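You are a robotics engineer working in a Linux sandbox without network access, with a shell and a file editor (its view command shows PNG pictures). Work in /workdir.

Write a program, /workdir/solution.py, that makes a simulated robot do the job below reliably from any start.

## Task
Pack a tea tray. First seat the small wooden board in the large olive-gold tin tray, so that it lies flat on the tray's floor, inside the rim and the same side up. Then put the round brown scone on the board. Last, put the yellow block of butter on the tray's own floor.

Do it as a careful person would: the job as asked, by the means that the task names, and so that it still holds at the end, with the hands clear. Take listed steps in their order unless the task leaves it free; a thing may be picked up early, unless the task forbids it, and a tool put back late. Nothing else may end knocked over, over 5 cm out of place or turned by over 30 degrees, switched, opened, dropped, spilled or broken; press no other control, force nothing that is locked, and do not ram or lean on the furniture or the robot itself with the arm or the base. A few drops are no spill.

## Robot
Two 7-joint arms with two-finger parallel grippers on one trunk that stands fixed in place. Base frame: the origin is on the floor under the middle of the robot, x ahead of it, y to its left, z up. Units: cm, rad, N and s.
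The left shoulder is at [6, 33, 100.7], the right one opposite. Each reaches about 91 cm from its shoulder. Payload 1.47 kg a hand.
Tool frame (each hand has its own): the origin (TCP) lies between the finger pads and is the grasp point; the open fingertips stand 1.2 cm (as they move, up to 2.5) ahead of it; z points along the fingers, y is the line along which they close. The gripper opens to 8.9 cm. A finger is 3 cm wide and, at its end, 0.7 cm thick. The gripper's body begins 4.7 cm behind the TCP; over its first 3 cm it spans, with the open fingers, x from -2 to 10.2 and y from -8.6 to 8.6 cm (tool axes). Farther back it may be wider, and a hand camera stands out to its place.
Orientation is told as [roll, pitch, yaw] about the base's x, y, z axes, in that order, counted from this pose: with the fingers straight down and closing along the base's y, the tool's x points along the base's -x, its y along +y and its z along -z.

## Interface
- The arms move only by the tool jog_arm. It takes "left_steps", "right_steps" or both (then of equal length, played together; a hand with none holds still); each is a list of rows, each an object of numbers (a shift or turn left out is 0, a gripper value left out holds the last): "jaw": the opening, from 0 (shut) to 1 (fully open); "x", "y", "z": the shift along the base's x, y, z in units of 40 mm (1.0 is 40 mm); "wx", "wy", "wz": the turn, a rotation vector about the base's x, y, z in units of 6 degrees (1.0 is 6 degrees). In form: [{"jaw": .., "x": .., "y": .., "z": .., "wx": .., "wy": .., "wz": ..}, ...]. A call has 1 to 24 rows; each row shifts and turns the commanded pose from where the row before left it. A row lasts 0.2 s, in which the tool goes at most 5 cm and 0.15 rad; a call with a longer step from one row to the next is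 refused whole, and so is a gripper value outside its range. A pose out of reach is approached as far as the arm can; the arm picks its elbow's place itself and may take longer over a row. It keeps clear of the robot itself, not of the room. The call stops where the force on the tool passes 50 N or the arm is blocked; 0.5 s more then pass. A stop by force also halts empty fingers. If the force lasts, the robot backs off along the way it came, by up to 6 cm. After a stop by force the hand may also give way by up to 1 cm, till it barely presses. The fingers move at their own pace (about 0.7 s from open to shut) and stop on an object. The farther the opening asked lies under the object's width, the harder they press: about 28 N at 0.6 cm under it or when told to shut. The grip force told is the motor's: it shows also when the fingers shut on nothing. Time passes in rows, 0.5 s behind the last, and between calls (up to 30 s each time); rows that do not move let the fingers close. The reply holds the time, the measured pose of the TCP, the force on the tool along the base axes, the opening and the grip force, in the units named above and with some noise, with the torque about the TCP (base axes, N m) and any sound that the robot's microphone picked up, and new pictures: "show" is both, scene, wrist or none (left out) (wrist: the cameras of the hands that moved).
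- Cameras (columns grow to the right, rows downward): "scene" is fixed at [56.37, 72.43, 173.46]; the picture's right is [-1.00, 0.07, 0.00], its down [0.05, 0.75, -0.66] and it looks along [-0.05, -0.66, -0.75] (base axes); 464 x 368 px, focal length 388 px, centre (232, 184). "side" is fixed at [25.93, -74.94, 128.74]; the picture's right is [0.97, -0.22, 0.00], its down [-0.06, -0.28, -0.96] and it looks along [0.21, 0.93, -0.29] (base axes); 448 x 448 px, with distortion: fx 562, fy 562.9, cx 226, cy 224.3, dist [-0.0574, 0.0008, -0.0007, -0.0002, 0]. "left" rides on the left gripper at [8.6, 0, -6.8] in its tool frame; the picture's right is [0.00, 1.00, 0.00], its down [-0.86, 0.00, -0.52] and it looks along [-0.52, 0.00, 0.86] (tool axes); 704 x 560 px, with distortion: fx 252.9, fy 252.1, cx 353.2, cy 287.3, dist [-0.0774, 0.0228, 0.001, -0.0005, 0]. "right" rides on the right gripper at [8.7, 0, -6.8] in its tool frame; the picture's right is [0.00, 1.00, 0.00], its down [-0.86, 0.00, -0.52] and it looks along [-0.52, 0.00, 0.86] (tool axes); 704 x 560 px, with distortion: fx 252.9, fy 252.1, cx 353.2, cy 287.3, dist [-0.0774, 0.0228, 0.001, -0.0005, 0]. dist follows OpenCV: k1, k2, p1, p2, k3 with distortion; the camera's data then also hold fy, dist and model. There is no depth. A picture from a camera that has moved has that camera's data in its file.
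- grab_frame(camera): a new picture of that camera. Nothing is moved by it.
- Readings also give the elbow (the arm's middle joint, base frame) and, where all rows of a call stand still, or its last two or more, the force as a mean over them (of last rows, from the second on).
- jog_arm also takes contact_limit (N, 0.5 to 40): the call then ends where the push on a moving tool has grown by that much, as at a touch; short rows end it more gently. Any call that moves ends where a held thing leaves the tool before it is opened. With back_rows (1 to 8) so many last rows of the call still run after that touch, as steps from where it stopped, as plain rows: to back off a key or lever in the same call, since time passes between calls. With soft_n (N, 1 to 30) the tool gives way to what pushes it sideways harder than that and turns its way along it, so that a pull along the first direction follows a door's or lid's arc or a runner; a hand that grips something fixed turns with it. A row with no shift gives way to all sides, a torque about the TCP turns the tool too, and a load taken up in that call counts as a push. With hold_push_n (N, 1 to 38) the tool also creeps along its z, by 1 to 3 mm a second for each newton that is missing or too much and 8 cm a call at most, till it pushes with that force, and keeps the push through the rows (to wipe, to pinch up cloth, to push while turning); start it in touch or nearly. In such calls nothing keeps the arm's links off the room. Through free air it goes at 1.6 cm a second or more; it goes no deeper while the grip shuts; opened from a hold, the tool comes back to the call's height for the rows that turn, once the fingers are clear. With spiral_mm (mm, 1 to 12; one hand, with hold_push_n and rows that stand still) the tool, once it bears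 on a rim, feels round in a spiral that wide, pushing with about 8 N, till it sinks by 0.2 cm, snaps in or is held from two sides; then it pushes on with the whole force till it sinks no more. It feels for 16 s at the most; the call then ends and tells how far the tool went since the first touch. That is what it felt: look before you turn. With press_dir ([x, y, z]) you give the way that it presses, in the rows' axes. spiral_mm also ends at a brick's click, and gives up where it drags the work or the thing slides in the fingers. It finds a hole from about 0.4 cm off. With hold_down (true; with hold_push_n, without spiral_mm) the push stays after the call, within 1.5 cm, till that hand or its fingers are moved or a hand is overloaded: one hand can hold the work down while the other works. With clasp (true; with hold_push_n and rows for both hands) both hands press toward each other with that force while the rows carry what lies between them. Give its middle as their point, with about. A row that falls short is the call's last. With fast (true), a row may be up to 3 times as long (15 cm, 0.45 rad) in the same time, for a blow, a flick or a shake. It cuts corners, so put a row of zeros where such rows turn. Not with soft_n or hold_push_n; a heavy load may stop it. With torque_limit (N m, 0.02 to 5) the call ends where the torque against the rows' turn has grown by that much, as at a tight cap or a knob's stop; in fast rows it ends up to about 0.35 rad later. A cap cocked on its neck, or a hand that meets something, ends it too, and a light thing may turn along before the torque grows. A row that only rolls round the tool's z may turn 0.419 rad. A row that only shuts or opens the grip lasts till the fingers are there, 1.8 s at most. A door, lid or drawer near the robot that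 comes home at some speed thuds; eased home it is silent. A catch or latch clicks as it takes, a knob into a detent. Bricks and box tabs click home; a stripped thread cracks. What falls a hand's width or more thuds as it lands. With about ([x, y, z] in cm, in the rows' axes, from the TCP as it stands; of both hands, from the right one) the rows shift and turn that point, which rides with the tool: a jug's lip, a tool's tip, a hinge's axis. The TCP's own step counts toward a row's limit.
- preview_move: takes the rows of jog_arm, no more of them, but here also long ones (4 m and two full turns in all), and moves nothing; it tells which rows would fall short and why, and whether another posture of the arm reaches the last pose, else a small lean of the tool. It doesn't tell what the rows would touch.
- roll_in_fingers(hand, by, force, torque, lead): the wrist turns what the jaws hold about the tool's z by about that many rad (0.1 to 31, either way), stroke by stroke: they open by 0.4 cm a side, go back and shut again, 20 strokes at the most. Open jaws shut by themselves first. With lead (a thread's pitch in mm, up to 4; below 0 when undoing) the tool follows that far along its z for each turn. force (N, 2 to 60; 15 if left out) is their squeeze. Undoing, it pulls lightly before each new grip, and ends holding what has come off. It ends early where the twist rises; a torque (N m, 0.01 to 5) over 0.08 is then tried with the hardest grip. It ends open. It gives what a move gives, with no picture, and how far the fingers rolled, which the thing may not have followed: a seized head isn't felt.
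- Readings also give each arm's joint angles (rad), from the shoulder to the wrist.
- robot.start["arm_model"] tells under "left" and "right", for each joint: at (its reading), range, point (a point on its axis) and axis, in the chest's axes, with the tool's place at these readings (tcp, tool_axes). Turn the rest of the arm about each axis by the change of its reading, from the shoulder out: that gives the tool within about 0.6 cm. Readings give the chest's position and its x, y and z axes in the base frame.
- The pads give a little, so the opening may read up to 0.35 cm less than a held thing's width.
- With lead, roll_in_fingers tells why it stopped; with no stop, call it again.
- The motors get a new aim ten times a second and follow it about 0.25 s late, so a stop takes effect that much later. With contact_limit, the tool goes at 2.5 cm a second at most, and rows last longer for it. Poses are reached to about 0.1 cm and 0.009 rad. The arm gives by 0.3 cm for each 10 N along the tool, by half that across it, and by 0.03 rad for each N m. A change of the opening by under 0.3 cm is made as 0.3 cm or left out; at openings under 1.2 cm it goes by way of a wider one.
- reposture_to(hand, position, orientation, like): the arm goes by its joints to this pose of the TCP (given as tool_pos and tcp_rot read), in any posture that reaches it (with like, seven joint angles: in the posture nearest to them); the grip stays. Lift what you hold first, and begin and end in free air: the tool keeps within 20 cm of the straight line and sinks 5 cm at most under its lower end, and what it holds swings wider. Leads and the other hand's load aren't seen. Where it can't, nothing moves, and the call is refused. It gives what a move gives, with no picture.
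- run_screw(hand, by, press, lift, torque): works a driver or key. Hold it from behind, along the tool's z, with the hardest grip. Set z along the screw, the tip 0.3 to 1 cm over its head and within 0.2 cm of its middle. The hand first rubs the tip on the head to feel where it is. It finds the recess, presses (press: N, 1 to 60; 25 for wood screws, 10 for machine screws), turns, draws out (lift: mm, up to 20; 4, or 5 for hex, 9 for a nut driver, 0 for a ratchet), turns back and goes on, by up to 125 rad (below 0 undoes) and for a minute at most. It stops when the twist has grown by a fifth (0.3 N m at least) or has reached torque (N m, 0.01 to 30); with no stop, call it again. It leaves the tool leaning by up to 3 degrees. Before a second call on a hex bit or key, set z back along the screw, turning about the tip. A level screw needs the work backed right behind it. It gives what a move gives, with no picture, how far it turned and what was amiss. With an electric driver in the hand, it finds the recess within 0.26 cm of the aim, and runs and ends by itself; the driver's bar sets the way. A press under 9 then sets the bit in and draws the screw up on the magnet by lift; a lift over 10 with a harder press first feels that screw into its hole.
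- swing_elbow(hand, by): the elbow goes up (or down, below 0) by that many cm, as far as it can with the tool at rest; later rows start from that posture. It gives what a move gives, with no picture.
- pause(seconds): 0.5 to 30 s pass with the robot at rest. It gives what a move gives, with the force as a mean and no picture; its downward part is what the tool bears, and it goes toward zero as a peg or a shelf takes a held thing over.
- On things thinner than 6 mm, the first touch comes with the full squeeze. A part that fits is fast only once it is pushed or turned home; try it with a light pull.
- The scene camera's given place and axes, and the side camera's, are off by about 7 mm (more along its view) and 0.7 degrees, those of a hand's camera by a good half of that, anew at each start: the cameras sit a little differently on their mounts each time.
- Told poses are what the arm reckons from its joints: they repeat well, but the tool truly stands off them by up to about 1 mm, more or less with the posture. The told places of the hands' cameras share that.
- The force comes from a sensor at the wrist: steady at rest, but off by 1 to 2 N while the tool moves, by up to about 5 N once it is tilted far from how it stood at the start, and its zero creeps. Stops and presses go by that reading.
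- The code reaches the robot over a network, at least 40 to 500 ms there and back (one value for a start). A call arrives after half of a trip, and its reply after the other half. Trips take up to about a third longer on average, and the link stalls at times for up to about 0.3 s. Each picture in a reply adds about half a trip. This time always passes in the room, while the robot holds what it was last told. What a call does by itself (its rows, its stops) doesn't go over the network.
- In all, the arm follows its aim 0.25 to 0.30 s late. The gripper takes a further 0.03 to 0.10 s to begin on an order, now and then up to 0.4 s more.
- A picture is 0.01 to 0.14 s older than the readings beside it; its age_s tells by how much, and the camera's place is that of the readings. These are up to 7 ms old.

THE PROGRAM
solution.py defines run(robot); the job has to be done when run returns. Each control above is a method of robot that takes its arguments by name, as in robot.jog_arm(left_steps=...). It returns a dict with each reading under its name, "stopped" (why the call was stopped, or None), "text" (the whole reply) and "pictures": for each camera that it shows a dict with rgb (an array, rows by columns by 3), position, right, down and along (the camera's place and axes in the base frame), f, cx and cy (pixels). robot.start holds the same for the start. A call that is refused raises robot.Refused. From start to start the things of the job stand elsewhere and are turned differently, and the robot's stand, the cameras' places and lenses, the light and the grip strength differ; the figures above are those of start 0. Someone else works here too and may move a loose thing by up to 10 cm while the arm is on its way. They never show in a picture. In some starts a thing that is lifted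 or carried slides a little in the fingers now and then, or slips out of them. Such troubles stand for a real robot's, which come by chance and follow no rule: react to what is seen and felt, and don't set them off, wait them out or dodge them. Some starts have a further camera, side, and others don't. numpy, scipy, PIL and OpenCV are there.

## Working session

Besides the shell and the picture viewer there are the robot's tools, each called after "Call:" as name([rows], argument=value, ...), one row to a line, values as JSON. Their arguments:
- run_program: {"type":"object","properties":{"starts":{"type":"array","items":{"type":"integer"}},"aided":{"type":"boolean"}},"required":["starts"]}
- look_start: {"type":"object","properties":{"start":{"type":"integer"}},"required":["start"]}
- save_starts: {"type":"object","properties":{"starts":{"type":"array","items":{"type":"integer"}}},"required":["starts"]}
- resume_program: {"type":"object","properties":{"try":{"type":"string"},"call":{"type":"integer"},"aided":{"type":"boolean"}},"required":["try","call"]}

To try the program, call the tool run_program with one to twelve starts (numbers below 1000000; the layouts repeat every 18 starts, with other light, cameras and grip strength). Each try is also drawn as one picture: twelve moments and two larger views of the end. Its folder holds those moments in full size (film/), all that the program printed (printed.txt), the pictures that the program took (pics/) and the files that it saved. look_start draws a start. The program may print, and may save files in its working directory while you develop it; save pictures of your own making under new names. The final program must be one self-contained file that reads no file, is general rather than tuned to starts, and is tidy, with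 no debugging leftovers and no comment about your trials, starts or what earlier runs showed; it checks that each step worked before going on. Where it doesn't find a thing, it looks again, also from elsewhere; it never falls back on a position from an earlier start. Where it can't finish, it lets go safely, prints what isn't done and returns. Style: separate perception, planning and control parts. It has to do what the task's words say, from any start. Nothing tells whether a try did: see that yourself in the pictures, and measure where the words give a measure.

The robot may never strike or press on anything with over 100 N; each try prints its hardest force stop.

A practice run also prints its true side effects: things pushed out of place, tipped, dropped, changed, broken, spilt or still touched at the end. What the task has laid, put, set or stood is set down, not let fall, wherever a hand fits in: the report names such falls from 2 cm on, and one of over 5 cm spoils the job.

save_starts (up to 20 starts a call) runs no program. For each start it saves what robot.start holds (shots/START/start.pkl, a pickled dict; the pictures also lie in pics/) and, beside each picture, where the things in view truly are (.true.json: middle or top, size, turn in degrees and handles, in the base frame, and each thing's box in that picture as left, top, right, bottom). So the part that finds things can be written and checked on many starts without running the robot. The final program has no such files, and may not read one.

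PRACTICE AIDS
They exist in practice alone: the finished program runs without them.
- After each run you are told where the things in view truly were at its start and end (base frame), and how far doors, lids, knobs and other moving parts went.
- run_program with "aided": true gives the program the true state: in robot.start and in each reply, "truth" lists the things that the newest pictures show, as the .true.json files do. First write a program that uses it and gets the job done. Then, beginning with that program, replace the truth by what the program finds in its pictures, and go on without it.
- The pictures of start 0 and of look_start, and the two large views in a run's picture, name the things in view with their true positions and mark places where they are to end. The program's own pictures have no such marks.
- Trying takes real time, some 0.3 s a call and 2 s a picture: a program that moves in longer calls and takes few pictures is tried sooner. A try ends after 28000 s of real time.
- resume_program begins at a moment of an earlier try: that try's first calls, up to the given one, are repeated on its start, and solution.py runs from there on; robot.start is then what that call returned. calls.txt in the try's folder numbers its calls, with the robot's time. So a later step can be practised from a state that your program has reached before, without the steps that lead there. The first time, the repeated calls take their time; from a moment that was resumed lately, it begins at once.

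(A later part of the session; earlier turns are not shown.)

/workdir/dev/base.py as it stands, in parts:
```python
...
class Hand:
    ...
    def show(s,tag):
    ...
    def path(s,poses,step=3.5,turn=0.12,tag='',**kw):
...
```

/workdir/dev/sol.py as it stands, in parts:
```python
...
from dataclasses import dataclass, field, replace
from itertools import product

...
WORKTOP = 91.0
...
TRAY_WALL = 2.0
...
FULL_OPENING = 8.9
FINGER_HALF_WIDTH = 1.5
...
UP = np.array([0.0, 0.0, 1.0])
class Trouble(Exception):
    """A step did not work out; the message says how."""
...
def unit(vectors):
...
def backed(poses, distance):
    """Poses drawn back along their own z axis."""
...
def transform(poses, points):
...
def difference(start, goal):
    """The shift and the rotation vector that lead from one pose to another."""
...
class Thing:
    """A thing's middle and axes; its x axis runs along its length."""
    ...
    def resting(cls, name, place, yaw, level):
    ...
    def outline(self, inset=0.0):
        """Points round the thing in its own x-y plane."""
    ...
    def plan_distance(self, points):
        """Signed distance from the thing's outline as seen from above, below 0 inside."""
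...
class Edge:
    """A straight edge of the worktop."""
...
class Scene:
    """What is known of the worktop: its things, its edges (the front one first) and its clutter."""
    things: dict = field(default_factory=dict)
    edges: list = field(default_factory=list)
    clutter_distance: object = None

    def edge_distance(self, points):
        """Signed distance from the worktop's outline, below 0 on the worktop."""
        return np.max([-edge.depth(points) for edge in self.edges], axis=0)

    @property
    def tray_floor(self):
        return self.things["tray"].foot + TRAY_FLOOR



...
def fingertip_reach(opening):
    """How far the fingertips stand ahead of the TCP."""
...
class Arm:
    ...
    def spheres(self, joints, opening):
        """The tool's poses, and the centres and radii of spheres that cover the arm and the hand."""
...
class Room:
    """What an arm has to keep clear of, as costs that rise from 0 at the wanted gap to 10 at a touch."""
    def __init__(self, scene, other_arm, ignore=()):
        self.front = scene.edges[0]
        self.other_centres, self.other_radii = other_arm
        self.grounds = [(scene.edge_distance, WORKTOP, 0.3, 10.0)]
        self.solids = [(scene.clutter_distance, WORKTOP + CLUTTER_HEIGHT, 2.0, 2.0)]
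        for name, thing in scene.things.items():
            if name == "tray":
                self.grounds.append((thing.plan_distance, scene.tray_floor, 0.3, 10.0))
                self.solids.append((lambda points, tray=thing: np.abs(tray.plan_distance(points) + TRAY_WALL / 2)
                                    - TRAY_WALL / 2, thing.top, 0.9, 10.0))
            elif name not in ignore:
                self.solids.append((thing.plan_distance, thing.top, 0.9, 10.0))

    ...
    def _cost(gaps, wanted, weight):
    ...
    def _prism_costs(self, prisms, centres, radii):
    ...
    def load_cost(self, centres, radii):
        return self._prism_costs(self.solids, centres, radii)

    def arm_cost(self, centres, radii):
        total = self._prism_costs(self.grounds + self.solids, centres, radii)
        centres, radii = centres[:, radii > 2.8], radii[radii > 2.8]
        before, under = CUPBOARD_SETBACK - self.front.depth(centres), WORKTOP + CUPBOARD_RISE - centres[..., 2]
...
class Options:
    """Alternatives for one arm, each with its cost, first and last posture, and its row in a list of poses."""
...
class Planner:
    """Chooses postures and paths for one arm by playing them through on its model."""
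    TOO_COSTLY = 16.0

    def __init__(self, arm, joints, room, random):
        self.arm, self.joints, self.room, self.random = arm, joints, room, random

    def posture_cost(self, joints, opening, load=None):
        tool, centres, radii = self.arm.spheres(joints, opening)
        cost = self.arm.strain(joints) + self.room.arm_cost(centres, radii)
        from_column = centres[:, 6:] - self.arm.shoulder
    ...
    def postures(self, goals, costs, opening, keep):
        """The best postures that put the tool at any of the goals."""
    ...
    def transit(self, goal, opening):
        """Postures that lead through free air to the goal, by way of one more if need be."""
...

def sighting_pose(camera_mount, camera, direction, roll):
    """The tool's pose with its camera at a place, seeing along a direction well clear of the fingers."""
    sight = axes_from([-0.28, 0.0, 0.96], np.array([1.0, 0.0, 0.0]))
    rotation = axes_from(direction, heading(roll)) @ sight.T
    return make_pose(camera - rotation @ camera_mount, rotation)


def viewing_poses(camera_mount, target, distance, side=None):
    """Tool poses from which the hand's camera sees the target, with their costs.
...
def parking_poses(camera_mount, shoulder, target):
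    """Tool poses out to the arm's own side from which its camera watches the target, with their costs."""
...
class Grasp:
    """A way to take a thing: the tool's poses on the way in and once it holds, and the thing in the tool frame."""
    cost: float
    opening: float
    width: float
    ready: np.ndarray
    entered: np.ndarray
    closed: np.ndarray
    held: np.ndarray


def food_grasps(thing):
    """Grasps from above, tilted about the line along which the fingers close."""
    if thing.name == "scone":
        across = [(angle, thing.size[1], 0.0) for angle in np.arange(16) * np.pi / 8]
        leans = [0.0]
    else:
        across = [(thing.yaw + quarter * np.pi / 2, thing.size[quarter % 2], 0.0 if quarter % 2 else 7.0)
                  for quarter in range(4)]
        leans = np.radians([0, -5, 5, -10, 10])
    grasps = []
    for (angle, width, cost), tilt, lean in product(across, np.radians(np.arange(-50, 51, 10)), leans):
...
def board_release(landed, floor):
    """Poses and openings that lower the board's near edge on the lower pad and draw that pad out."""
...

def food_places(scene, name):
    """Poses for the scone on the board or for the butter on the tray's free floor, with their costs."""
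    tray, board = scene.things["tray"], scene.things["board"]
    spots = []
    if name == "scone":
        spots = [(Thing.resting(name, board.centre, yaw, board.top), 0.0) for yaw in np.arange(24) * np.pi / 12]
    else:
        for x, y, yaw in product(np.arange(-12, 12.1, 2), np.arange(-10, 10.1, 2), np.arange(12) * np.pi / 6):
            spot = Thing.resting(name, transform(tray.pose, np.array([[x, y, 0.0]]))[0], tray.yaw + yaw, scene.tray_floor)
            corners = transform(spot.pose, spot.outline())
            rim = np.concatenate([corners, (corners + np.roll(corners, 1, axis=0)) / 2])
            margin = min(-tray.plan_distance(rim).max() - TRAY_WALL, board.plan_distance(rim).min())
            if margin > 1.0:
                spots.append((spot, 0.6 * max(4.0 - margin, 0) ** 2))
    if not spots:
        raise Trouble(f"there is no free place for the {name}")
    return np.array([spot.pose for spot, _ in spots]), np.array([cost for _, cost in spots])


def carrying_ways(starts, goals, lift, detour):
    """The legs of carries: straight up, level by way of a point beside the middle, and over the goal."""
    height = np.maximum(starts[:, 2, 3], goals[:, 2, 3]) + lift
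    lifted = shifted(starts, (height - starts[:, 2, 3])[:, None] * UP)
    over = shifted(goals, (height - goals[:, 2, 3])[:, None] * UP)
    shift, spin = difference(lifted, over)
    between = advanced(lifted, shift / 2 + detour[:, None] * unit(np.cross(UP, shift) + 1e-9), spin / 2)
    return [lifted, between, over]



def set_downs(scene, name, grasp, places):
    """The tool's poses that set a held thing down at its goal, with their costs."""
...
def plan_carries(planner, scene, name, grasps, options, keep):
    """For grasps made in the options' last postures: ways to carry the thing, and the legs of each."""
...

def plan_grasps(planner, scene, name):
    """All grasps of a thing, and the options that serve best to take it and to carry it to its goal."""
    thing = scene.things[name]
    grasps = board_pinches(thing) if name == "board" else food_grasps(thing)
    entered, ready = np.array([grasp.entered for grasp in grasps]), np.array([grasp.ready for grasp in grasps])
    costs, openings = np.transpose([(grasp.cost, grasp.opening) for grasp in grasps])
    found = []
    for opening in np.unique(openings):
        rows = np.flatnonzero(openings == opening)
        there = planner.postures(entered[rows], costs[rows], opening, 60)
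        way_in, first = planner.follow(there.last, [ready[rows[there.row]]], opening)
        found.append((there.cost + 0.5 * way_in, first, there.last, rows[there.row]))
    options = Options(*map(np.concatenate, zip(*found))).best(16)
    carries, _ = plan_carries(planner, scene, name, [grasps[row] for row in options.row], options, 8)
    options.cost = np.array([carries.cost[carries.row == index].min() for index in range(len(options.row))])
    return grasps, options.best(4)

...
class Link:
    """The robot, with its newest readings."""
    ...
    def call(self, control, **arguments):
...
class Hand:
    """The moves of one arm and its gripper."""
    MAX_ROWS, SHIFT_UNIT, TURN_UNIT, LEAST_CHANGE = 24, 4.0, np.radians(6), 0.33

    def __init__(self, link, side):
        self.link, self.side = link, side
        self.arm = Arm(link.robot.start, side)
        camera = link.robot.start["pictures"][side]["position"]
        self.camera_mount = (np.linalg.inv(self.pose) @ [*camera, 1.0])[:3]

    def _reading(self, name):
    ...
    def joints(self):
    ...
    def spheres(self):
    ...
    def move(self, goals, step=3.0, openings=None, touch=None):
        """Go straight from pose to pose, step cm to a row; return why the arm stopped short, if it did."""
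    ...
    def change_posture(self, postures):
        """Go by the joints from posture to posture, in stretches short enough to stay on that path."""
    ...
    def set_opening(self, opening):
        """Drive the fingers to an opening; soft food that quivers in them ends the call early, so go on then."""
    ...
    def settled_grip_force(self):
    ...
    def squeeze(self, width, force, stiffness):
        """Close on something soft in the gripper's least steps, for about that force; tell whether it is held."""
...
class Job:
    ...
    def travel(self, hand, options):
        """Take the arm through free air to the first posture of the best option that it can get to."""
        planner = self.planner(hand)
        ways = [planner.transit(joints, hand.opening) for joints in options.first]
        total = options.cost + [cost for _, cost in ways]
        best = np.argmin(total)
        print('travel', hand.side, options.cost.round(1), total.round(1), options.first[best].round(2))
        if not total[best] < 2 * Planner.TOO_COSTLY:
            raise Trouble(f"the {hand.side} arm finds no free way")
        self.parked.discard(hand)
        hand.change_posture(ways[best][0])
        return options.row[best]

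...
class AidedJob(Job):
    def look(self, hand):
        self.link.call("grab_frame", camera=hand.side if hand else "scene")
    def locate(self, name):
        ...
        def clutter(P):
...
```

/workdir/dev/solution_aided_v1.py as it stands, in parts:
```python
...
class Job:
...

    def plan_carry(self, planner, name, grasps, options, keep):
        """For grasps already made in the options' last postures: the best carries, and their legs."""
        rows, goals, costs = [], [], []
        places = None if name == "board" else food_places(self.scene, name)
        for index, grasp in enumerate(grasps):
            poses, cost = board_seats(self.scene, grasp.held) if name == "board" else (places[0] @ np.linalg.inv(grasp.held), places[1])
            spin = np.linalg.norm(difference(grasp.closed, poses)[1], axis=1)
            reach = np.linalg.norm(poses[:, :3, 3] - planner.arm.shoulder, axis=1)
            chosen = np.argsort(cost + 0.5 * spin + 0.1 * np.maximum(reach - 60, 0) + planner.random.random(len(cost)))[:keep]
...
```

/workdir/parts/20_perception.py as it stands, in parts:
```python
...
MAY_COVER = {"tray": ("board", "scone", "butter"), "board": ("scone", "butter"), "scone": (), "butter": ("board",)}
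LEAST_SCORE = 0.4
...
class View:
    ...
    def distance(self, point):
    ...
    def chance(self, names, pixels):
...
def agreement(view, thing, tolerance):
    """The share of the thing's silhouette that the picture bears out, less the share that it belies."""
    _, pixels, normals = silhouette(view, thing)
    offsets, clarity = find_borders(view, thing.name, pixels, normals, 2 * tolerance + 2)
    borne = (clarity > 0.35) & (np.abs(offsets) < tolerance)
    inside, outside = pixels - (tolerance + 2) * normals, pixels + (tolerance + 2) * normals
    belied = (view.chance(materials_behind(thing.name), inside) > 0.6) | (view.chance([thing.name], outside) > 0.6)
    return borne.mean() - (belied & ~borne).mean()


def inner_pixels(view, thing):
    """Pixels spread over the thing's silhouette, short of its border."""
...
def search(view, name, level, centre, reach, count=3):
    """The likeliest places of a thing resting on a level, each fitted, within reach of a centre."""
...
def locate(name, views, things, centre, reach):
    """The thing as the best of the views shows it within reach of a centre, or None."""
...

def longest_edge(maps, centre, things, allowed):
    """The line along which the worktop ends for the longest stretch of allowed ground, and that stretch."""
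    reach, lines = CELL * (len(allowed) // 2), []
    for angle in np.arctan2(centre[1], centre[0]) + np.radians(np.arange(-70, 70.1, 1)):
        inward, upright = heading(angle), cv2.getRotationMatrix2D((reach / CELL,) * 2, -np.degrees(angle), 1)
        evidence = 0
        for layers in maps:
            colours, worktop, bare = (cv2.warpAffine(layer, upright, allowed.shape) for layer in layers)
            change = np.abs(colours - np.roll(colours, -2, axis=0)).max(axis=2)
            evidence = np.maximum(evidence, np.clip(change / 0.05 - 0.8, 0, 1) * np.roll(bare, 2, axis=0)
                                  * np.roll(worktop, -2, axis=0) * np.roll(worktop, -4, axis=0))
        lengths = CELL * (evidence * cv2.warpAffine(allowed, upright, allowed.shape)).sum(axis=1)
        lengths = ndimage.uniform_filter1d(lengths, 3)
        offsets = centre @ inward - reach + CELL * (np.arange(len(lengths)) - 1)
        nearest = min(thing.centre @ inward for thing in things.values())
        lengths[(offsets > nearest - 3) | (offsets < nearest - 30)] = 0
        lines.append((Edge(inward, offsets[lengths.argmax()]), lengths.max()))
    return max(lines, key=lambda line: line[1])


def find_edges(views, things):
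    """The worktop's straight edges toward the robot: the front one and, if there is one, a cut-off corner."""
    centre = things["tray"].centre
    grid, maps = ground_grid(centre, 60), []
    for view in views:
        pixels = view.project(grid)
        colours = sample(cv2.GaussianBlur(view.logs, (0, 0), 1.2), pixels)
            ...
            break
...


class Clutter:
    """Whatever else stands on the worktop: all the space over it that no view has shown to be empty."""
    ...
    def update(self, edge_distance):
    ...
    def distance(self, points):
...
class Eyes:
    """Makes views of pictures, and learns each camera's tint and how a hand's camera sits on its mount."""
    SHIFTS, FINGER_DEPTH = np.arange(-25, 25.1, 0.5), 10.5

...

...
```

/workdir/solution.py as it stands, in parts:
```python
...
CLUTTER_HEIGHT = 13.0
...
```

View /workdir/dev/a.png

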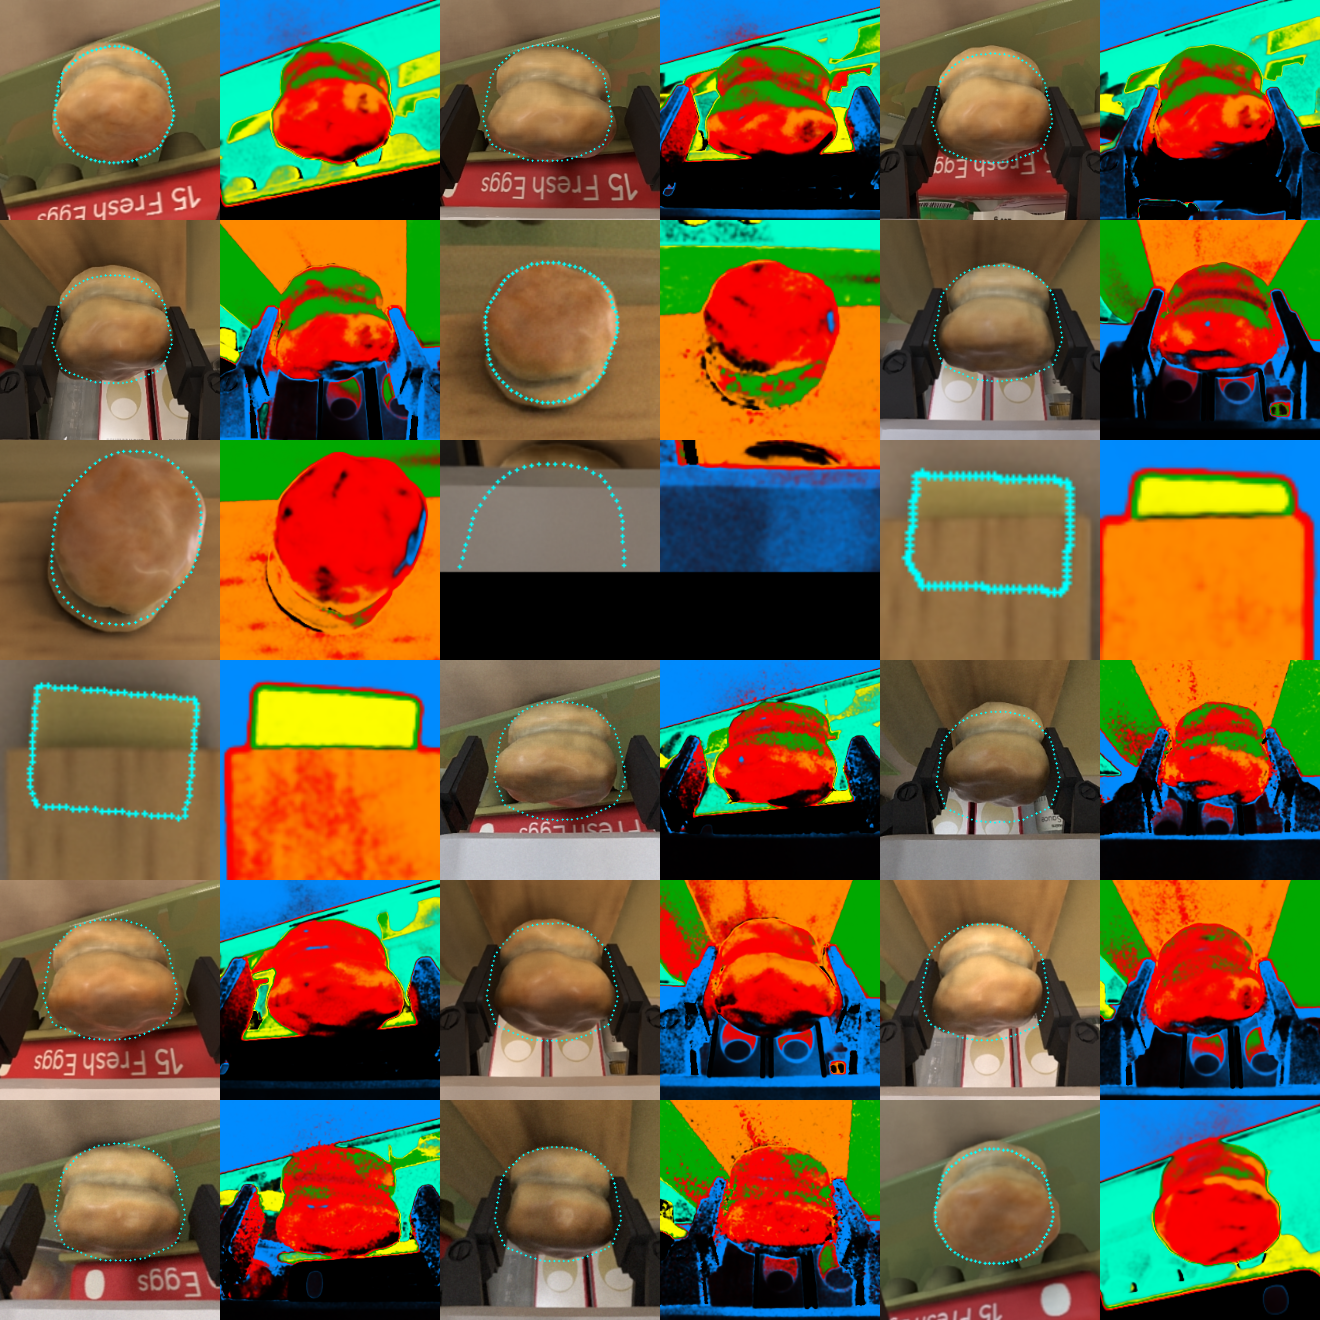

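```bash
cd /workdir; python3 - <<'E'
s=open('parts/20_perception.py').read()
s=s.replace('''    return borne.mean() - (belied & ~borne).mean()
''','''    covered = sum(view.chance([name], inside) for name in MAY_COVER[thing.name]) * ~borne
    return (borne.mean() - (belied & ~borne).mean()) / (1 - 0.6 * covered.mean())
''')
s=s.replace('''def longest_edge(''','''def recheck(view, thing):
    """The thing as a view from close beside it shows it, or None if it no longer lies where it did."""
    seen = max(search(view, thing.name, thing.foot, thing.centre, 10), key=lambda one: one.score, default=None)
    if not seen or seen.score < LEAST_SCORE:
        return thing if view.chance([thing.name], inner_pixels(view, thing)).mean() > 0.45 else None
    turned = thing.name != "scone" and abs(np.sin(seen.yaw - thing.yaw)) > 0.1
    return None if turned or np.linalg.norm(seen.centre - thing.centre) > 1.5 else seen


def longest_edge(''')
open('parts/20_perception.py','w').write(s)

s=open('parts/00_head.py').read()
s=s.replace('''    """What is known of the worktop: its things, its edges (the front one first) and its clutter."""
    things: dict = field(default_factory=dict)
    edges: list = field(default_factory=list)
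    clutter_distance: object = None
''','''    """What is known of the worktop round a centre: its edges (the front one first), its clutter and its things."""
    centre: np.ndarray
    edges: list
    clutter: "Clutter"
    things: dict = field(default_factory=dict)
''')
s=s.replace('from itertools import product','from itertools import chain, product')
open('parts/00_head.py','w').write(s)

s=open('parts/30_planning.py').read()
s=s.replace('''        self.front = scene.edges[0]
''','''        self.front, self.clutter = scene.edges[0], scene.clutter
''')
s=s.replace('''        self.solids = [(scene.clutter_distance, WORKTOP + CLUTTER_HEIGHT, 2.0, 2.0)]
''','''        self.solids = []
''')
s=s.replace('''        return self._prism_costs(self.solids, centres, radii)

    def arm_cost(self, centres, radii):
        total = self._prism_costs(self.grounds + self.solids, centres, radii)
''','''        gaps = self.clutter.distance(centres) - radii
        return self._prism_costs(self.solids, centres, radii) + self._cost(gaps.min(axis=1), 2.0, 2.0)

    def arm_cost(self, centres, radii):
        total = self._prism_costs(self.grounds, centres, radii) + self.load_cost(centres, radii)
''')
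open('parts/30_planning.py','w').write(s)

s=open('parts/35_moves.py').read()
s=s.replace('''    return [lifted, between, over]



''','''    return [lifted, between, over]


''')
s=s.replace('''            corners = transform(spot.pose, spot.outline())
            rim = np.concatenate([corners, (corners + np.roll(corners, 1, axis=0)) / 2])
            margin = min(-tray.plan_distance(rim).max() - TRAY_WALL, board.plan_distance(rim).min())
''','''            margin = goal_margin(scene, spot)
''')
s=s.replace('''def food_places(''','''def food_places(''')
s=s.replace('''def sighting_pose(''','''def goal_margin(scene, thing):
    """How far a thing could shift and still lie where the job wants it; below 0 where it lies elsewhere."""
    tray, board = scene.things["tray"], scene.things["board"]
    if thing.name == "scone":
        return -board.plan_distance(thing.centre) - 2.5
    corners = transform(thing.pose, thing.outline())
    border = np.vstack([corners + part * (np.roll(corners, 1, axis=0) - corners) for part in (0, 0.25, 0.5, 0.75)])
    margin = -tray.plan_distance(border).max() - TRAY_WALL
    return margin if thing.name == "board" else min(margin, board.plan_distance(border).min())


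def sighting_pose(''')
s=s.replace('''    closed: np.ndarray
    held: np.ndarray
''','''    closed: np.ndarray
    held: np.ndarray

    def shifted(self, shift):
        return replace(self, **{name: shifted(getattr(self, name), shift) for name in ("ready", "entered", "closed")})

    def hovering(self, level):
        """The pose on the way in at which the lowest corner of the fingertips is at that level."""
        corners = [(x, y, fingertip_reach(self.opening)) for x in (-FINGER_HALF_WIDTH, FINGER_HALF_WIDTH)
                   for y in (-self.opening / 2, self.opening / 2)]
        shift = difference(self.entered, self.ready)[0]
        lowest = transform(self.entered, np.array(corners))[:, 2].min()
        return shifted(self.entered, shift * np.clip((level - lowest) / shift[2], 0, 1))
''')
s+='''

def plan_carry(planner, scene, name, grasp):
    """The poses through which a thing that is held now goes to its goal, the set-down last."""
    here = Options(np.zeros(1), planner.joints[None], planner.joints[None], np.zeros(1, int))
    carries, legs = plan_carries(planner, scene, name, [grasp], here, 60)
    if not carries.cost.min() < Planner.TOO_COSTLY:
        raise Trouble(f"there is no safe way to carry the {name}")
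    return legs[np.argmin(carries.cost)]
'''
open('parts/35_moves.py','w').write(s)
E
sed -i 's/TOO_COSTLY = 16.0/TOO_COSTLY = 32.0/' parts/30_planning.py
cat > parts/50_job.py <<'E'


# ======================================================================================
# The job
# ======================================================================================

STEPS = {"board": "seating the board in the tray", "scone": "putting the scone on the board",
         "butter": "putting the butter on the tray's floor"}
ATTEMPTS = 6

# For each food: the grip force that holds it without a dent, and its stiffness in N per cm.
FOOD_GRIPS = {"scone": (3.7, 3.5), "butter": (3.6, 18.0)}


class Scout:
    """Takes the empty hands through free air, and keeps the scene up to date with what the cameras show."""
    AHEAD = np.array([55.0, 0.0, WORKTOP])
    CLOSE, WHOLE_TRAY, WIDE = 27.0, 36.0, 42.0

    def __init__(self, link):
        self.link, self.eyes, self.random = link, Eyes(), np.random.default_rng(0)
        self.hands, self.parked = [Hand(link, side) for side in ("left", "right")], set()
        views = [self.eyes.view(camera, picture, self.AHEAD) for camera, picture in link.robot.start["pictures"].items()]
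        tray = locate("tray", views, {}, self.AHEAD, 55)
        centre = tray.centre if tray else self.AHEAD
        inward = unit(centre * [1, 1, 0])
        self.scene = Scene(centre, [Edge(inward, centre @ inward - 20)], Clutter(centre))
        self.scene.clutter.update(self.scene.edge_distance)

    def other(self, hand):
        return self.hands[hand is self.hands[0]]

    def planner(self, hand, ignore=(), alone=False):
        centres, radii = self.other(hand).spheres()
        bulky = (radii > 2.8) & (not alone)
        return Planner(hand.arm, hand.joints, Room(self.scene, (centres[bulky], radii[bulky]), ignore), self.random)

    def travel(self, hand, options):
        """Take the arm to the first posture of the best option that it can get to; return that option's row."""
        planner = self.planner(hand)
        ways = [planner.transit(joints, hand.opening) for joints in options.first]
        costs = options.cost + [cost for _, cost in ways]
        best = np.argmin(costs)
        if not costs[best] < Planner.TOO_COSTLY:
            raise Trouble(f"the {hand.side} arm finds no free way")
        self.parked.discard(hand)
        hand.change_posture(ways[best][0])
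        return options.row[best]

    def go_to_any(self, hand, poses, costs):
        for tries_left in (2, 1, 0):
            try:
                return self.travel(hand, self.planner(hand).postures(poses, costs, hand.opening, 4))
            except Trouble:
                if not tries_left:
                    raise

    def park(self, hand):
        if hand not in self.parked:
            self.go_to_any(hand, *parking_poses(hand.camera_mount, hand.arm.shoulder, self.scene.centre))
            self.parked.add(hand)

    def look(self, camera):
        picture = self.link.call("grab_frame", camera=camera)["pictures"][camera]
        return self.eyes.view(camera, picture, self.scene.centre)

    def view(self, target, distance, side=None, hand=None):
        """Bring a hand's camera, the nearest if none is given, over the target and look."""
        if not hand:
            hand = min(self.hands, key=lambda one: np.linalg.norm(target - one.arm.shoulder))
            self.park(self.other(hand))
        self.go_to_any(hand, *viewing_poses(hand.camera_mount, target, distance, side))
        return self.look(hand.side)

    def wide_view(self, leftward, hand=None):
        """A view from the front of the worktop, so many cm left of the scene's centre."""
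        inward = self.scene.edges[0].inward
        return self.view(self.scene.centre + leftward * np.cross(UP, inward) + 3 * inward, self.WIDE, -inward, hand)

    def look_round(self):
        """One view after another, from more and more places."""
        for camera in self.link.robot.start["pictures"]:
            yield self.look(camera)
        for leftward in (0, 25, -25, 45, -45):
            try:
                yield self.wide_view(leftward)
            except Trouble:
                continue

    def take_in(self, views, names, centre, reach):
        """Enter into the scene those of the named things that the views show, and return their names."""
        found = []
        for name in names:
            thing = locate(name, views, self.scene.things, centre, reach)
            if thing:
                self.scene.things[name] = thing
                found.append(name)
        return found

    def carve(self, views):
        for view in views:
            self.scene.clutter.carve(view, self.scene.things)
        self.scene.clutter.update(self.scene.edge_distance)

    def survey(self):
        """Look over the worktop with both hands, for its things, its edges and its clutter."""
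        left, right = self.hands
        views = [self.wide_view(-18, right)]
        self.park(right)
        views.append(self.wide_view(18, left))
        found = self.take_in(views, ["tray", *STEPS], self.scene.centre, 60)
        for name in ("tray", "board"):
            if name not in found:
                self.inspect(name)
        self.scene.centre = self.scene.things["tray"].centre
        self.scene.edges = find_edges(views, self.scene.things) or self.scene.edges
        self.note_ramekin()
        self.carve(views)

    def note_ramekin(self):
        board = self.scene.things["board"]
        if board.foot > WORKTOP + 2 and "ramekin" not in self.scene.things:
            self.scene.things["ramekin"] = Thing.resting("ramekin", board.centre, 0.0, WORKTOP)

    def inspect(self, name):
        """Find a thing from close by: where it was last seen, or else wherever a look round shows it."""
        things = self.scene.things
        elsewhere = (locate(name, [view], things, self.scene.centre, 60) for view in self.look_round())
        for guess in filter(None, chain([things.get(name)], elsewhere)):
            view = self.view(guess.centre, self.WHOLE_TRAY if name == "tray" else self.CLOSE)
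            if self.take_in([view], [name], guess.centre, 16):
                self.carve([view])
                return things[name]
        raise Trouble(f"the {name} is nowhere to be seen")

    def review(self, hand, names):
        """Look down on the tray and on those of the named things that are in it or near it."""
        centre = self.scene.things["tray"].centre
        self.take_in([self.view(centre, self.WHOLE_TRAY, hand=hand)], ["tray", *names], centre, 22)

    def has_shifted(self, hand, names):
        """Whether the parked fellow of a hand sees any of these things elsewhere than the scene has them."""
        view, shifted_any = self.look(self.other(hand).side), False
        for name in names:
            known = self.scene.things[name]
            seen = locate(name, [view], self.scene.things, known.centre, 14)
            if seen and seen.score > 0.6 and abs(seen.foot - known.foot) < 2 and np.linalg.norm(seen.centre - known.centre) > 3:
                self.scene.things[name], shifted_any = seen, True
        return shifted_any


class Transfer:
    """One hand taking one thing to its goal."""
    ENTRY_TOUCH, LANDING_TOUCH = 5.0, 2.0

    def __init__(self, scout, name):
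        self.scout, self.scene, self.name = scout, scout.scene, name
        self.hand = self.grasp = None
        self.trail = []

    def run(self):
        self.reach()
        try:
            self.enter()
            self.close()
            self.carry()
        except Trouble:
            self.withdraw()
            raise
        self.release()

    def reach(self):
        """Choose the hand and its grasp, and go to where the way in begins."""
        centre = self.scene.things[self.name].centre
        plans = [(hand, *plan_grasps(self.scout.planner(hand, [self.name], alone=True), self.scene, self.name))
                 for hand in self.scout.hands if np.linalg.norm(centre - hand.arm.shoulder) < 88]
        plans = [plan for plan in plans if plan[2].cost[0] < Planner.TOO_COSTLY]
        if not plans:
            raise Trouble(f"neither hand has a safe way to move the {self.name}")
        self.hand, grasps, options = min(plans, key=lambda plan: plan[2].cost[0])
        self.scout.park(self.scout.other(self.hand))
        self.hand.set_opening(grasps[options.row[0]].opening)
        self.grasp = grasps[self.scout.travel(self.hand, options)]
        self.hand.set_opening(self.grasp.opening)

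    def enter(self):
        """Bring the open fingers round the thing, making sure on the way that it is still there."""
        if self.name == "board":
            if self.scout.has_shifted(self.hand, ["board"]):
                raise Trouble("the board has been moved")
            return self.feel_to([self.grasp.entered])
        self.centre_on_food()
        level = self.scene.things[self.name].top + 0.8
        self.feel_to([self.grasp.ready, self.grasp.hovering(level)])
        self.centre_on_food()
        self.feel_to([self.grasp.hovering(level), self.grasp.entered])
        self.check_food()

    def feel_to(self, poses):
        stopped = self.hand.move(poses, touch=self.ENTRY_TOUCH)
        if stopped:
            raise Trouble(f"the hand met something on its way to the {self.name}")

    def check_food(self):
        seen = recheck(self.scout.look(self.hand.side), self.scene.things[self.name])
        if not seen:
            raise Trouble(f"the {self.name} has been moved")
        return seen

    def centre_on_food(self):
        """Shift the grasp along the line on which the fingers close, as the hand's own camera tells."""
        thing, across = self.scene.things[self.name], unit(self.grasp.entered[:3, 1] * [1, 1, 0])
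        shift = across * ((self.check_food().centre - thing.centre) @ across)
        self.scene.things[self.name] = replace(thing, pose=shifted(thing.pose, shift))
        self.grasp = self.grasp.shifted(shift)

    def close(self):
        if self.name == "board":
            self.hand.move([self.grasp.closed], step=0.4, openings=[2 * self.grasp.width])
            self.hand.set_opening(0.0)
        else:
            self.hand.squeeze(self.grasp.width, *FOOD_GRIPS[self.name])
        if not self.holds():
            raise Trouble(f"the fingers closed beside the {self.name}")

    def holds(self):
        if self.name == "board":
            return 0.4 < self.hand.opening < 1.5
        return self.hand.grip_force > 0.7 or self.hand.settled_grip_force() > 0.7

    def bear(self, goal, **options):
        """Move the held thing and return why the arm stopped, if it did; a slide in the fingers is no reason to."""
        for _ in range(6):
            stopped = self.hand.move([goal], **options)
            if not self.holds():
                self.expect_under_hand()
                raise Trouble(f"the {self.name} has slipped out of the fingers")
            if not stopped or Hand.SLID not in stopped:
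                break
            if self.name == "scone" and self.hand.grip_force < 2:
                self.hand.set_opening(self.hand.opening - Hand.LEAST_CHANGE)
        return stopped

    def expect_under_hand(self):
        """Enter the thing into the scene as lying under the hand, though not yet seen there."""
        held = Thing(self.name, self.hand.pose @ self.grasp.held)
        self.scene.things[self.name] = replace(Thing.resting(self.name, held.centre, held.yaw, WORKTOP + 1), score=0.0)

    def carry(self):
        """Take the thing over its goal, anew if that has shifted meanwhile, and down till it touches."""
        for _ in range(3):
            planner = self.scout.planner(self.hand, ignore=[self.name])
            *way, goal = plan_carry(planner, self.scene, self.name, replace(self.grasp, closed=self.hand.pose))
            for pose, step in zip(way, (1.0, 2.0, 2.0)):
                self.trail.append(self.hand.pose)
                if self.bear(pose, step=step):
                    raise Trouble(f"the arm was stopped while it carried the {self.name}")
            if not self.scout.has_shifted(self.hand, ["tray"] + ["board"] * (self.name != "board")):
                break
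        self.trail.append(self.hand.pose)
        if self.bear(shifted(goal, 1.4 * UP), step=1.0):
            raise Trouble(f"the {self.name} met something over its place")
        self.bear(shifted(goal, -0.4 * UP), step=0.15, touch=self.LANDING_TOUCH)

    def release(self):
        self.expect_under_hand()
        if self.name == "board":
            poses, openings = board_release(self.hand.pose, self.scene.tray_floor)
            self.hand.move(poses[:-1], step=0.6, openings=openings[:-1])
            self.hand.move(poses[-1:])
        else:
            self.hand.set_opening(min(FULL_OPENING, self.grasp.width + 1.4))
            self.hand.move([backed(shifted(self.hand.pose, 4 * UP), 4)], step=1.5)

    def withdraw(self):
        """Set back what is still held where it was taken, let go, and leave by the way that the hand came."""
        if self.trail and not self.holds():
            self.hand.move([shifted(self.hand.pose, 6 * UP)])
            return self.hand.set_opening(self.grasp.opening)
        for pose in self.trail[:0:-1]:
            self.hand.move([pose], step=2.0)
        if self.trail:
            self.hand.move([self.grasp.closed], step=0.3, touch=self.ENTRY_TOUCH)
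        if self.name == "board" and self.hand.opening < 2:
            self.hand.move([self.grasp.entered], step=0.4, openings=[self.grasp.opening])
        self.hand.set_opening(self.grasp.opening)
        self.hand.move([self.grasp.ready], step=1.5)


def is_done(scene, name):
    thing = scene.things.get(name)
    return bool(thing) and thing.score > 0 and thing.foot < WORKTOP + 2 and goal_margin(scene, thing) > -0.2


def steps_left(scene):
    """The first step that isn't seen to be done, and all after it."""
    names = list(STEPS)
    while names and "tray" in scene.things and is_done(scene, names[0]):
        names.pop(0)
    return names


def pack(scout):
    """Do the steps in their order, each again and again till it is seen to be done."""
    attempts = dict.fromkeys(STEPS, 0)
    while steps_left(scout.scene):
        name = steps_left(scout.scene)[0]
        attempts[name] += 1
        if attempts[name] > ATTEMPTS:
            return
        try:
            scout.inspect(name)
            if not is_done(scout.scene, name):
                transfer = Transfer(scout, name)
                transfer.run()
                scout.review(transfer.hand, [one for one in STEPS if attempts[one]])
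        except Trouble as trouble:
            print(f"Trouble with {STEPS[name]}: {trouble}.")


def run(robot):
    scout = Scout(Link(robot))
    try:
        scout.survey()
        pack(scout)
    except Trouble as trouble:
        print(f"The worktop could not be made out: {trouble}.")
    for hand in scout.hands:
        try:
            scout.park(hand)
        except Trouble as trouble:
            print(f"The {hand.side} hand stays where it is: {trouble}.")
    left = steps_left(scout.scene)
    print("Not done: " + "; ".join(STEPS[name] for name in left) + "." if left else "The tray is packed.")
E
sed -i 's/^    MAX_ROWS, SHIFT_UNIT, TURN_UNIT, LEAST_CHANGE = 24, 4.0, np.radians(6), 0.33/&\n    SLID = "left the tool"/' parts/40_control.py
cat > dev/trace.py <<'E'

def _wrap(obj, name, show):
    f = obj[name] if isinstance(obj, dict) else getattr(obj, name)
    def g(*a, **k):
        try: r = f(*a, **k)
        except Trouble as t:
            print('RAISE', name, t); raise
        m = show(r, *a, **k)
        if m: print(name, *m)
        return r
    if isinstance(obj, dict): obj[name] = g
    else: setattr(obj, name, g)
def _t(t): return t and f"{t.name} {t.centre.round(1)} yaw {np.degrees(t.yaw):.0f} score {t.score:.2f}"
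_wrap(globals(), 'locate', lambda r, name, *a: (name, _t(r)))
_wrap(globals(), 'recheck', lambda r, v, t: (_t(r), 'same' if r is t else r and (r.centre - t.centre).round(2)))
_wrap(globals(), 'find_edges', lambda r, *a: [(round(float(np.degrees(np.arctan2(e.inward[1], e.inward[0])))), round(float(e.offset), 1)) for e in r])
_wrap(globals(), 'plan_grasps', lambda r, p, s, n: (n, 'left' if p.arm.shoulder[1] > 0 else 'right', r[1].cost.round(1)))
_wrap(globals(), 'plan_carry', lambda r, *a: [p[:3, 3].round(1) for p in r])
_wrap(Scout, 'travel', lambda r, s, h, o: (h.side, o.cost.round(1), list(o.row).index(r)))
_wrap(Transfer, 'reach', lambda r, s: (s.name, s.hand.side, round(s.grasp.cost, 1), s.grasp.width, s.grasp.closed[:3, 2].round(2), s.grasp.closed[:3, 0].round(2)))
_wrap(Transfer, 'run', lambda r, s: (s.name, 'ok'))
_wrap(Scout, 'review', lambda r, s, h, names: [(n, round(float(goal_margin(s.scene, s.scene.things[n])), 1), round(float(s.scene.things[n].score), 2)) for n in names])
E
cat > dev/build.sh <<'E'
cd /workdir
cat parts/[0-9]* > dev/sol.py
cat dev/sol.py dev/trace.py $1 dev/logger.py > dev/logged.py
E
sh dev/build.sh; python3 -c "
import sys; sys.path[:0]=['dev']; import logged"; python3 -m pyflakes dev/sol.py 2>&1 | head; cp dev/logged.py solution.py; wc -l solution.py
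```

```text
python3.13: No module named pyflakes
1533 solution.py
```

Call:
run_program(starts=[100,101,102])

```text
start 100: the program ran to its end; ended at 184 s after 111 calls; force stops 0; side effects: none; picture: runs/013_start100/film.png
truly, at the start (base frame, cm): narrow pine board middle [58.0, 29.0, 95.9], turned -90.0 degrees; tin tray top [56.0, -2.0, 91.4], turned 0.0 degrees; scone middle [48.5, -34.4, 94.0], turned 64.0 degrees; block of butter middle [81.6, 18.6, 92.3], turned 138.0 degrees; bag of wraps middle [61.3, -32.9, 101.1]; tin tray middle [56.0, -2.0, 91.9], turned 0.0 degrees; red egg box middle [61.5, -37.0, 95.4], turned -86.0 degrees
truly, at the end (base frame, cm): narrow pine board middle [55.7, -11.2, 91.8], turned -84.0 degrees; tin tray top [56.0, -2.0, 91.4], turned 0.0 degrees; scone middle [56.2, -11.1, 94.6], turned 64.0 degrees; block of butter middle [58.5, 4.2, 92.7], turned 90.0 degrees; bag of herbs middle [62.0, -45.6, 100.6]; bag of wraps middle [61.3, -32.9, 101.1]; red egg box middle [61.5, -37.0, 95.4], turned -86.0 degrees; green glass board middle [59.0, -46.5, 91.3], turned -90.0 degrees; ramekin middle [58.0, 29.0, 93.3], turned -90.0 degrees; red apple middle [61.9, -59.0, 95.8], turned 55.0 degrees; bunch of bananas middle [64.7, -66.0, 102.6], turned -74.0 degrees; red apple middle [59.4, -65.6, 95.7], turned 125.0 degrees; clear fruit bowl middle [64.0, -63.5, 97.9], turned -90.0 degrees; orange middle [68.3, -61.2, 95.9]; dinner plate middle [64.0, -63.5, 92.8], turned -90.0 degrees
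truly, parts that move: pan unit drawer slides from 0 (shut) to 370 (open) mm: 0 at the start, 0 to 0 on the way, 0 at the end

start 101: the program ran to its end; ended at 230 s after 113 calls; force stops 0; side effects: none; picture: runs/013_start101/film.png
truly, at the start (base frame, cm): narrow pine board middle [63.0, 29.0, 95.9], turned -90.0 degrees; tin tray top [59.8, 3.5, 91.4], turned -4.0 degrees; scone middle [52.9, -37.2, 94.0], turned -6.0 degrees; block of butter middle [72.8, 29.3, 92.3], turned -95.0 degrees; tin tray middle [59.8, 3.5, 91.9], turned -4.0 degrees
truly, at the end (base frame, cm): narrow pine board middle [57.5, -5.4, 91.8], turned -90.0 degrees; tin tray top [59.8, 3.5, 91.4], turned -4.0 degrees; scone middle [57.8, -5.6, 94.6], turned 20.0 degrees; block of butter middle [60.6, 9.7, 92.7], turned -125.0 degrees; bag of wraps middle [66.2, -32.9, 101.1]; red egg box middle [66.5, -37.0, 95.4], turned -86.0 degrees; bag of herbs middle [67.0, -45.6, 100.6]; ramekin middle [63.0, 29.0, 93.3], turned -90.0 degrees; green glass board middle [64.0, -46.5, 91.3], turned -90.0 degrees
truly, parts that move: corner unit drawer slides from 0 (shut) to 370 (open) mm: 0 at the start, 0 to 0 on the way, 0 at the end; pan unit drawer slides from 0 (shut) to 370 (open) mm: 0 at the start, 0 to 0 on the way, 0 at the end

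start 102: the program ran to its end; ended at 172 s after 98 calls; force stops 0; side effects: none; picture: runs/013_start102/film.png
truly, at the start (base frame, cm): narrow pine board middle [16.9, 65.1, 95.9], turned -45.0 degrees; tin tray top [37.5, 41.7, 91.4], turned 45.0 degrees; scone middle [55.1, 12.9, 94.0], turned 37.0 degrees; block of butter middle [20.7, 79.7, 92.3], turned 25.0 degrees; ramekin middle [16.9, 65.1, 93.3], turned -45.0 degrees; ramekin middle [34.6, 85.6, 134.1], turned -45.0 degrees; bag of wraps middle [63.0, 23.6, 101.1]; biscuit tub lid middle [34.6, 89.8, 99.9], turned -45.0 degrees; red egg box middle [66.1, 20.9, 95.4], turned -41.0 degrees; bag of herbs middle [72.6, 15.1, 100.6]; shortcake biscuit middle [32.5, 91.9, 94.4], turned -47.0 degrees; green glass board middle [71.1, 12.4, 91.3], turned -45.0 degrees; biscuit tub middle [34.6, 89.8, 95.2], turned -45.0 degrees; shortcake biscuit middle [32.5, 91.9, 93.2], turned -46.0 degrees; shortcake biscuit middle [36.7, 87.7, 94.4], turned -43.0 degrees; shortcake biscuit middle [32.5, 91.9, 92.0], turned -45.0 degrees
truly, at the end (base frame, cm): narrow pine board middle [43.4, 38.0, 91.8], turned -40.0 degrees; tin tray top [37.5, 41.7, 91.4], turned 45.0 degrees; scone middle [43.7, 38.0, 94.6], turned 9.0 degrees; block of butter middle [32.0, 47.6, 92.7], turned 135.0 degrees; ramekin middle [16.9, 65.1, 93.3], turned -45.0 degrees; ramekin middle [34.6, 85.6, 134.1], turned -45.0 degrees; biscuit tub lid middle [34.6, 89.8, 99.9], turned -45.0 degrees; tin tray middle [37.5, 41.7, 91.9], turned 45.0 degrees; shortcake biscuit middle [36.7, 87.7, 94.4], turned -43.0 degrees; biscuit tub middle [34.6, 89.8, 95.2], turned -45.0 degrees; shortcake biscuit middle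 [32.5, 91.9, 94.4], turned -47.0 degrees
truly, parts that move: pan unit drawer slides from 0 (shut) to 370 (open) mm: 0 at the start, 0 to 0 on the way, 0 at the end; tea cupboard left door turns from 0 (shut) to 100 (open) degrees: 0 at the start, 0 to 0 on the way, 0 at the end; corner unit drawer slides from 0 (shut) to 370 (open) mm: 0 at the start, 0 to 0 on the way, 0 at the end
```

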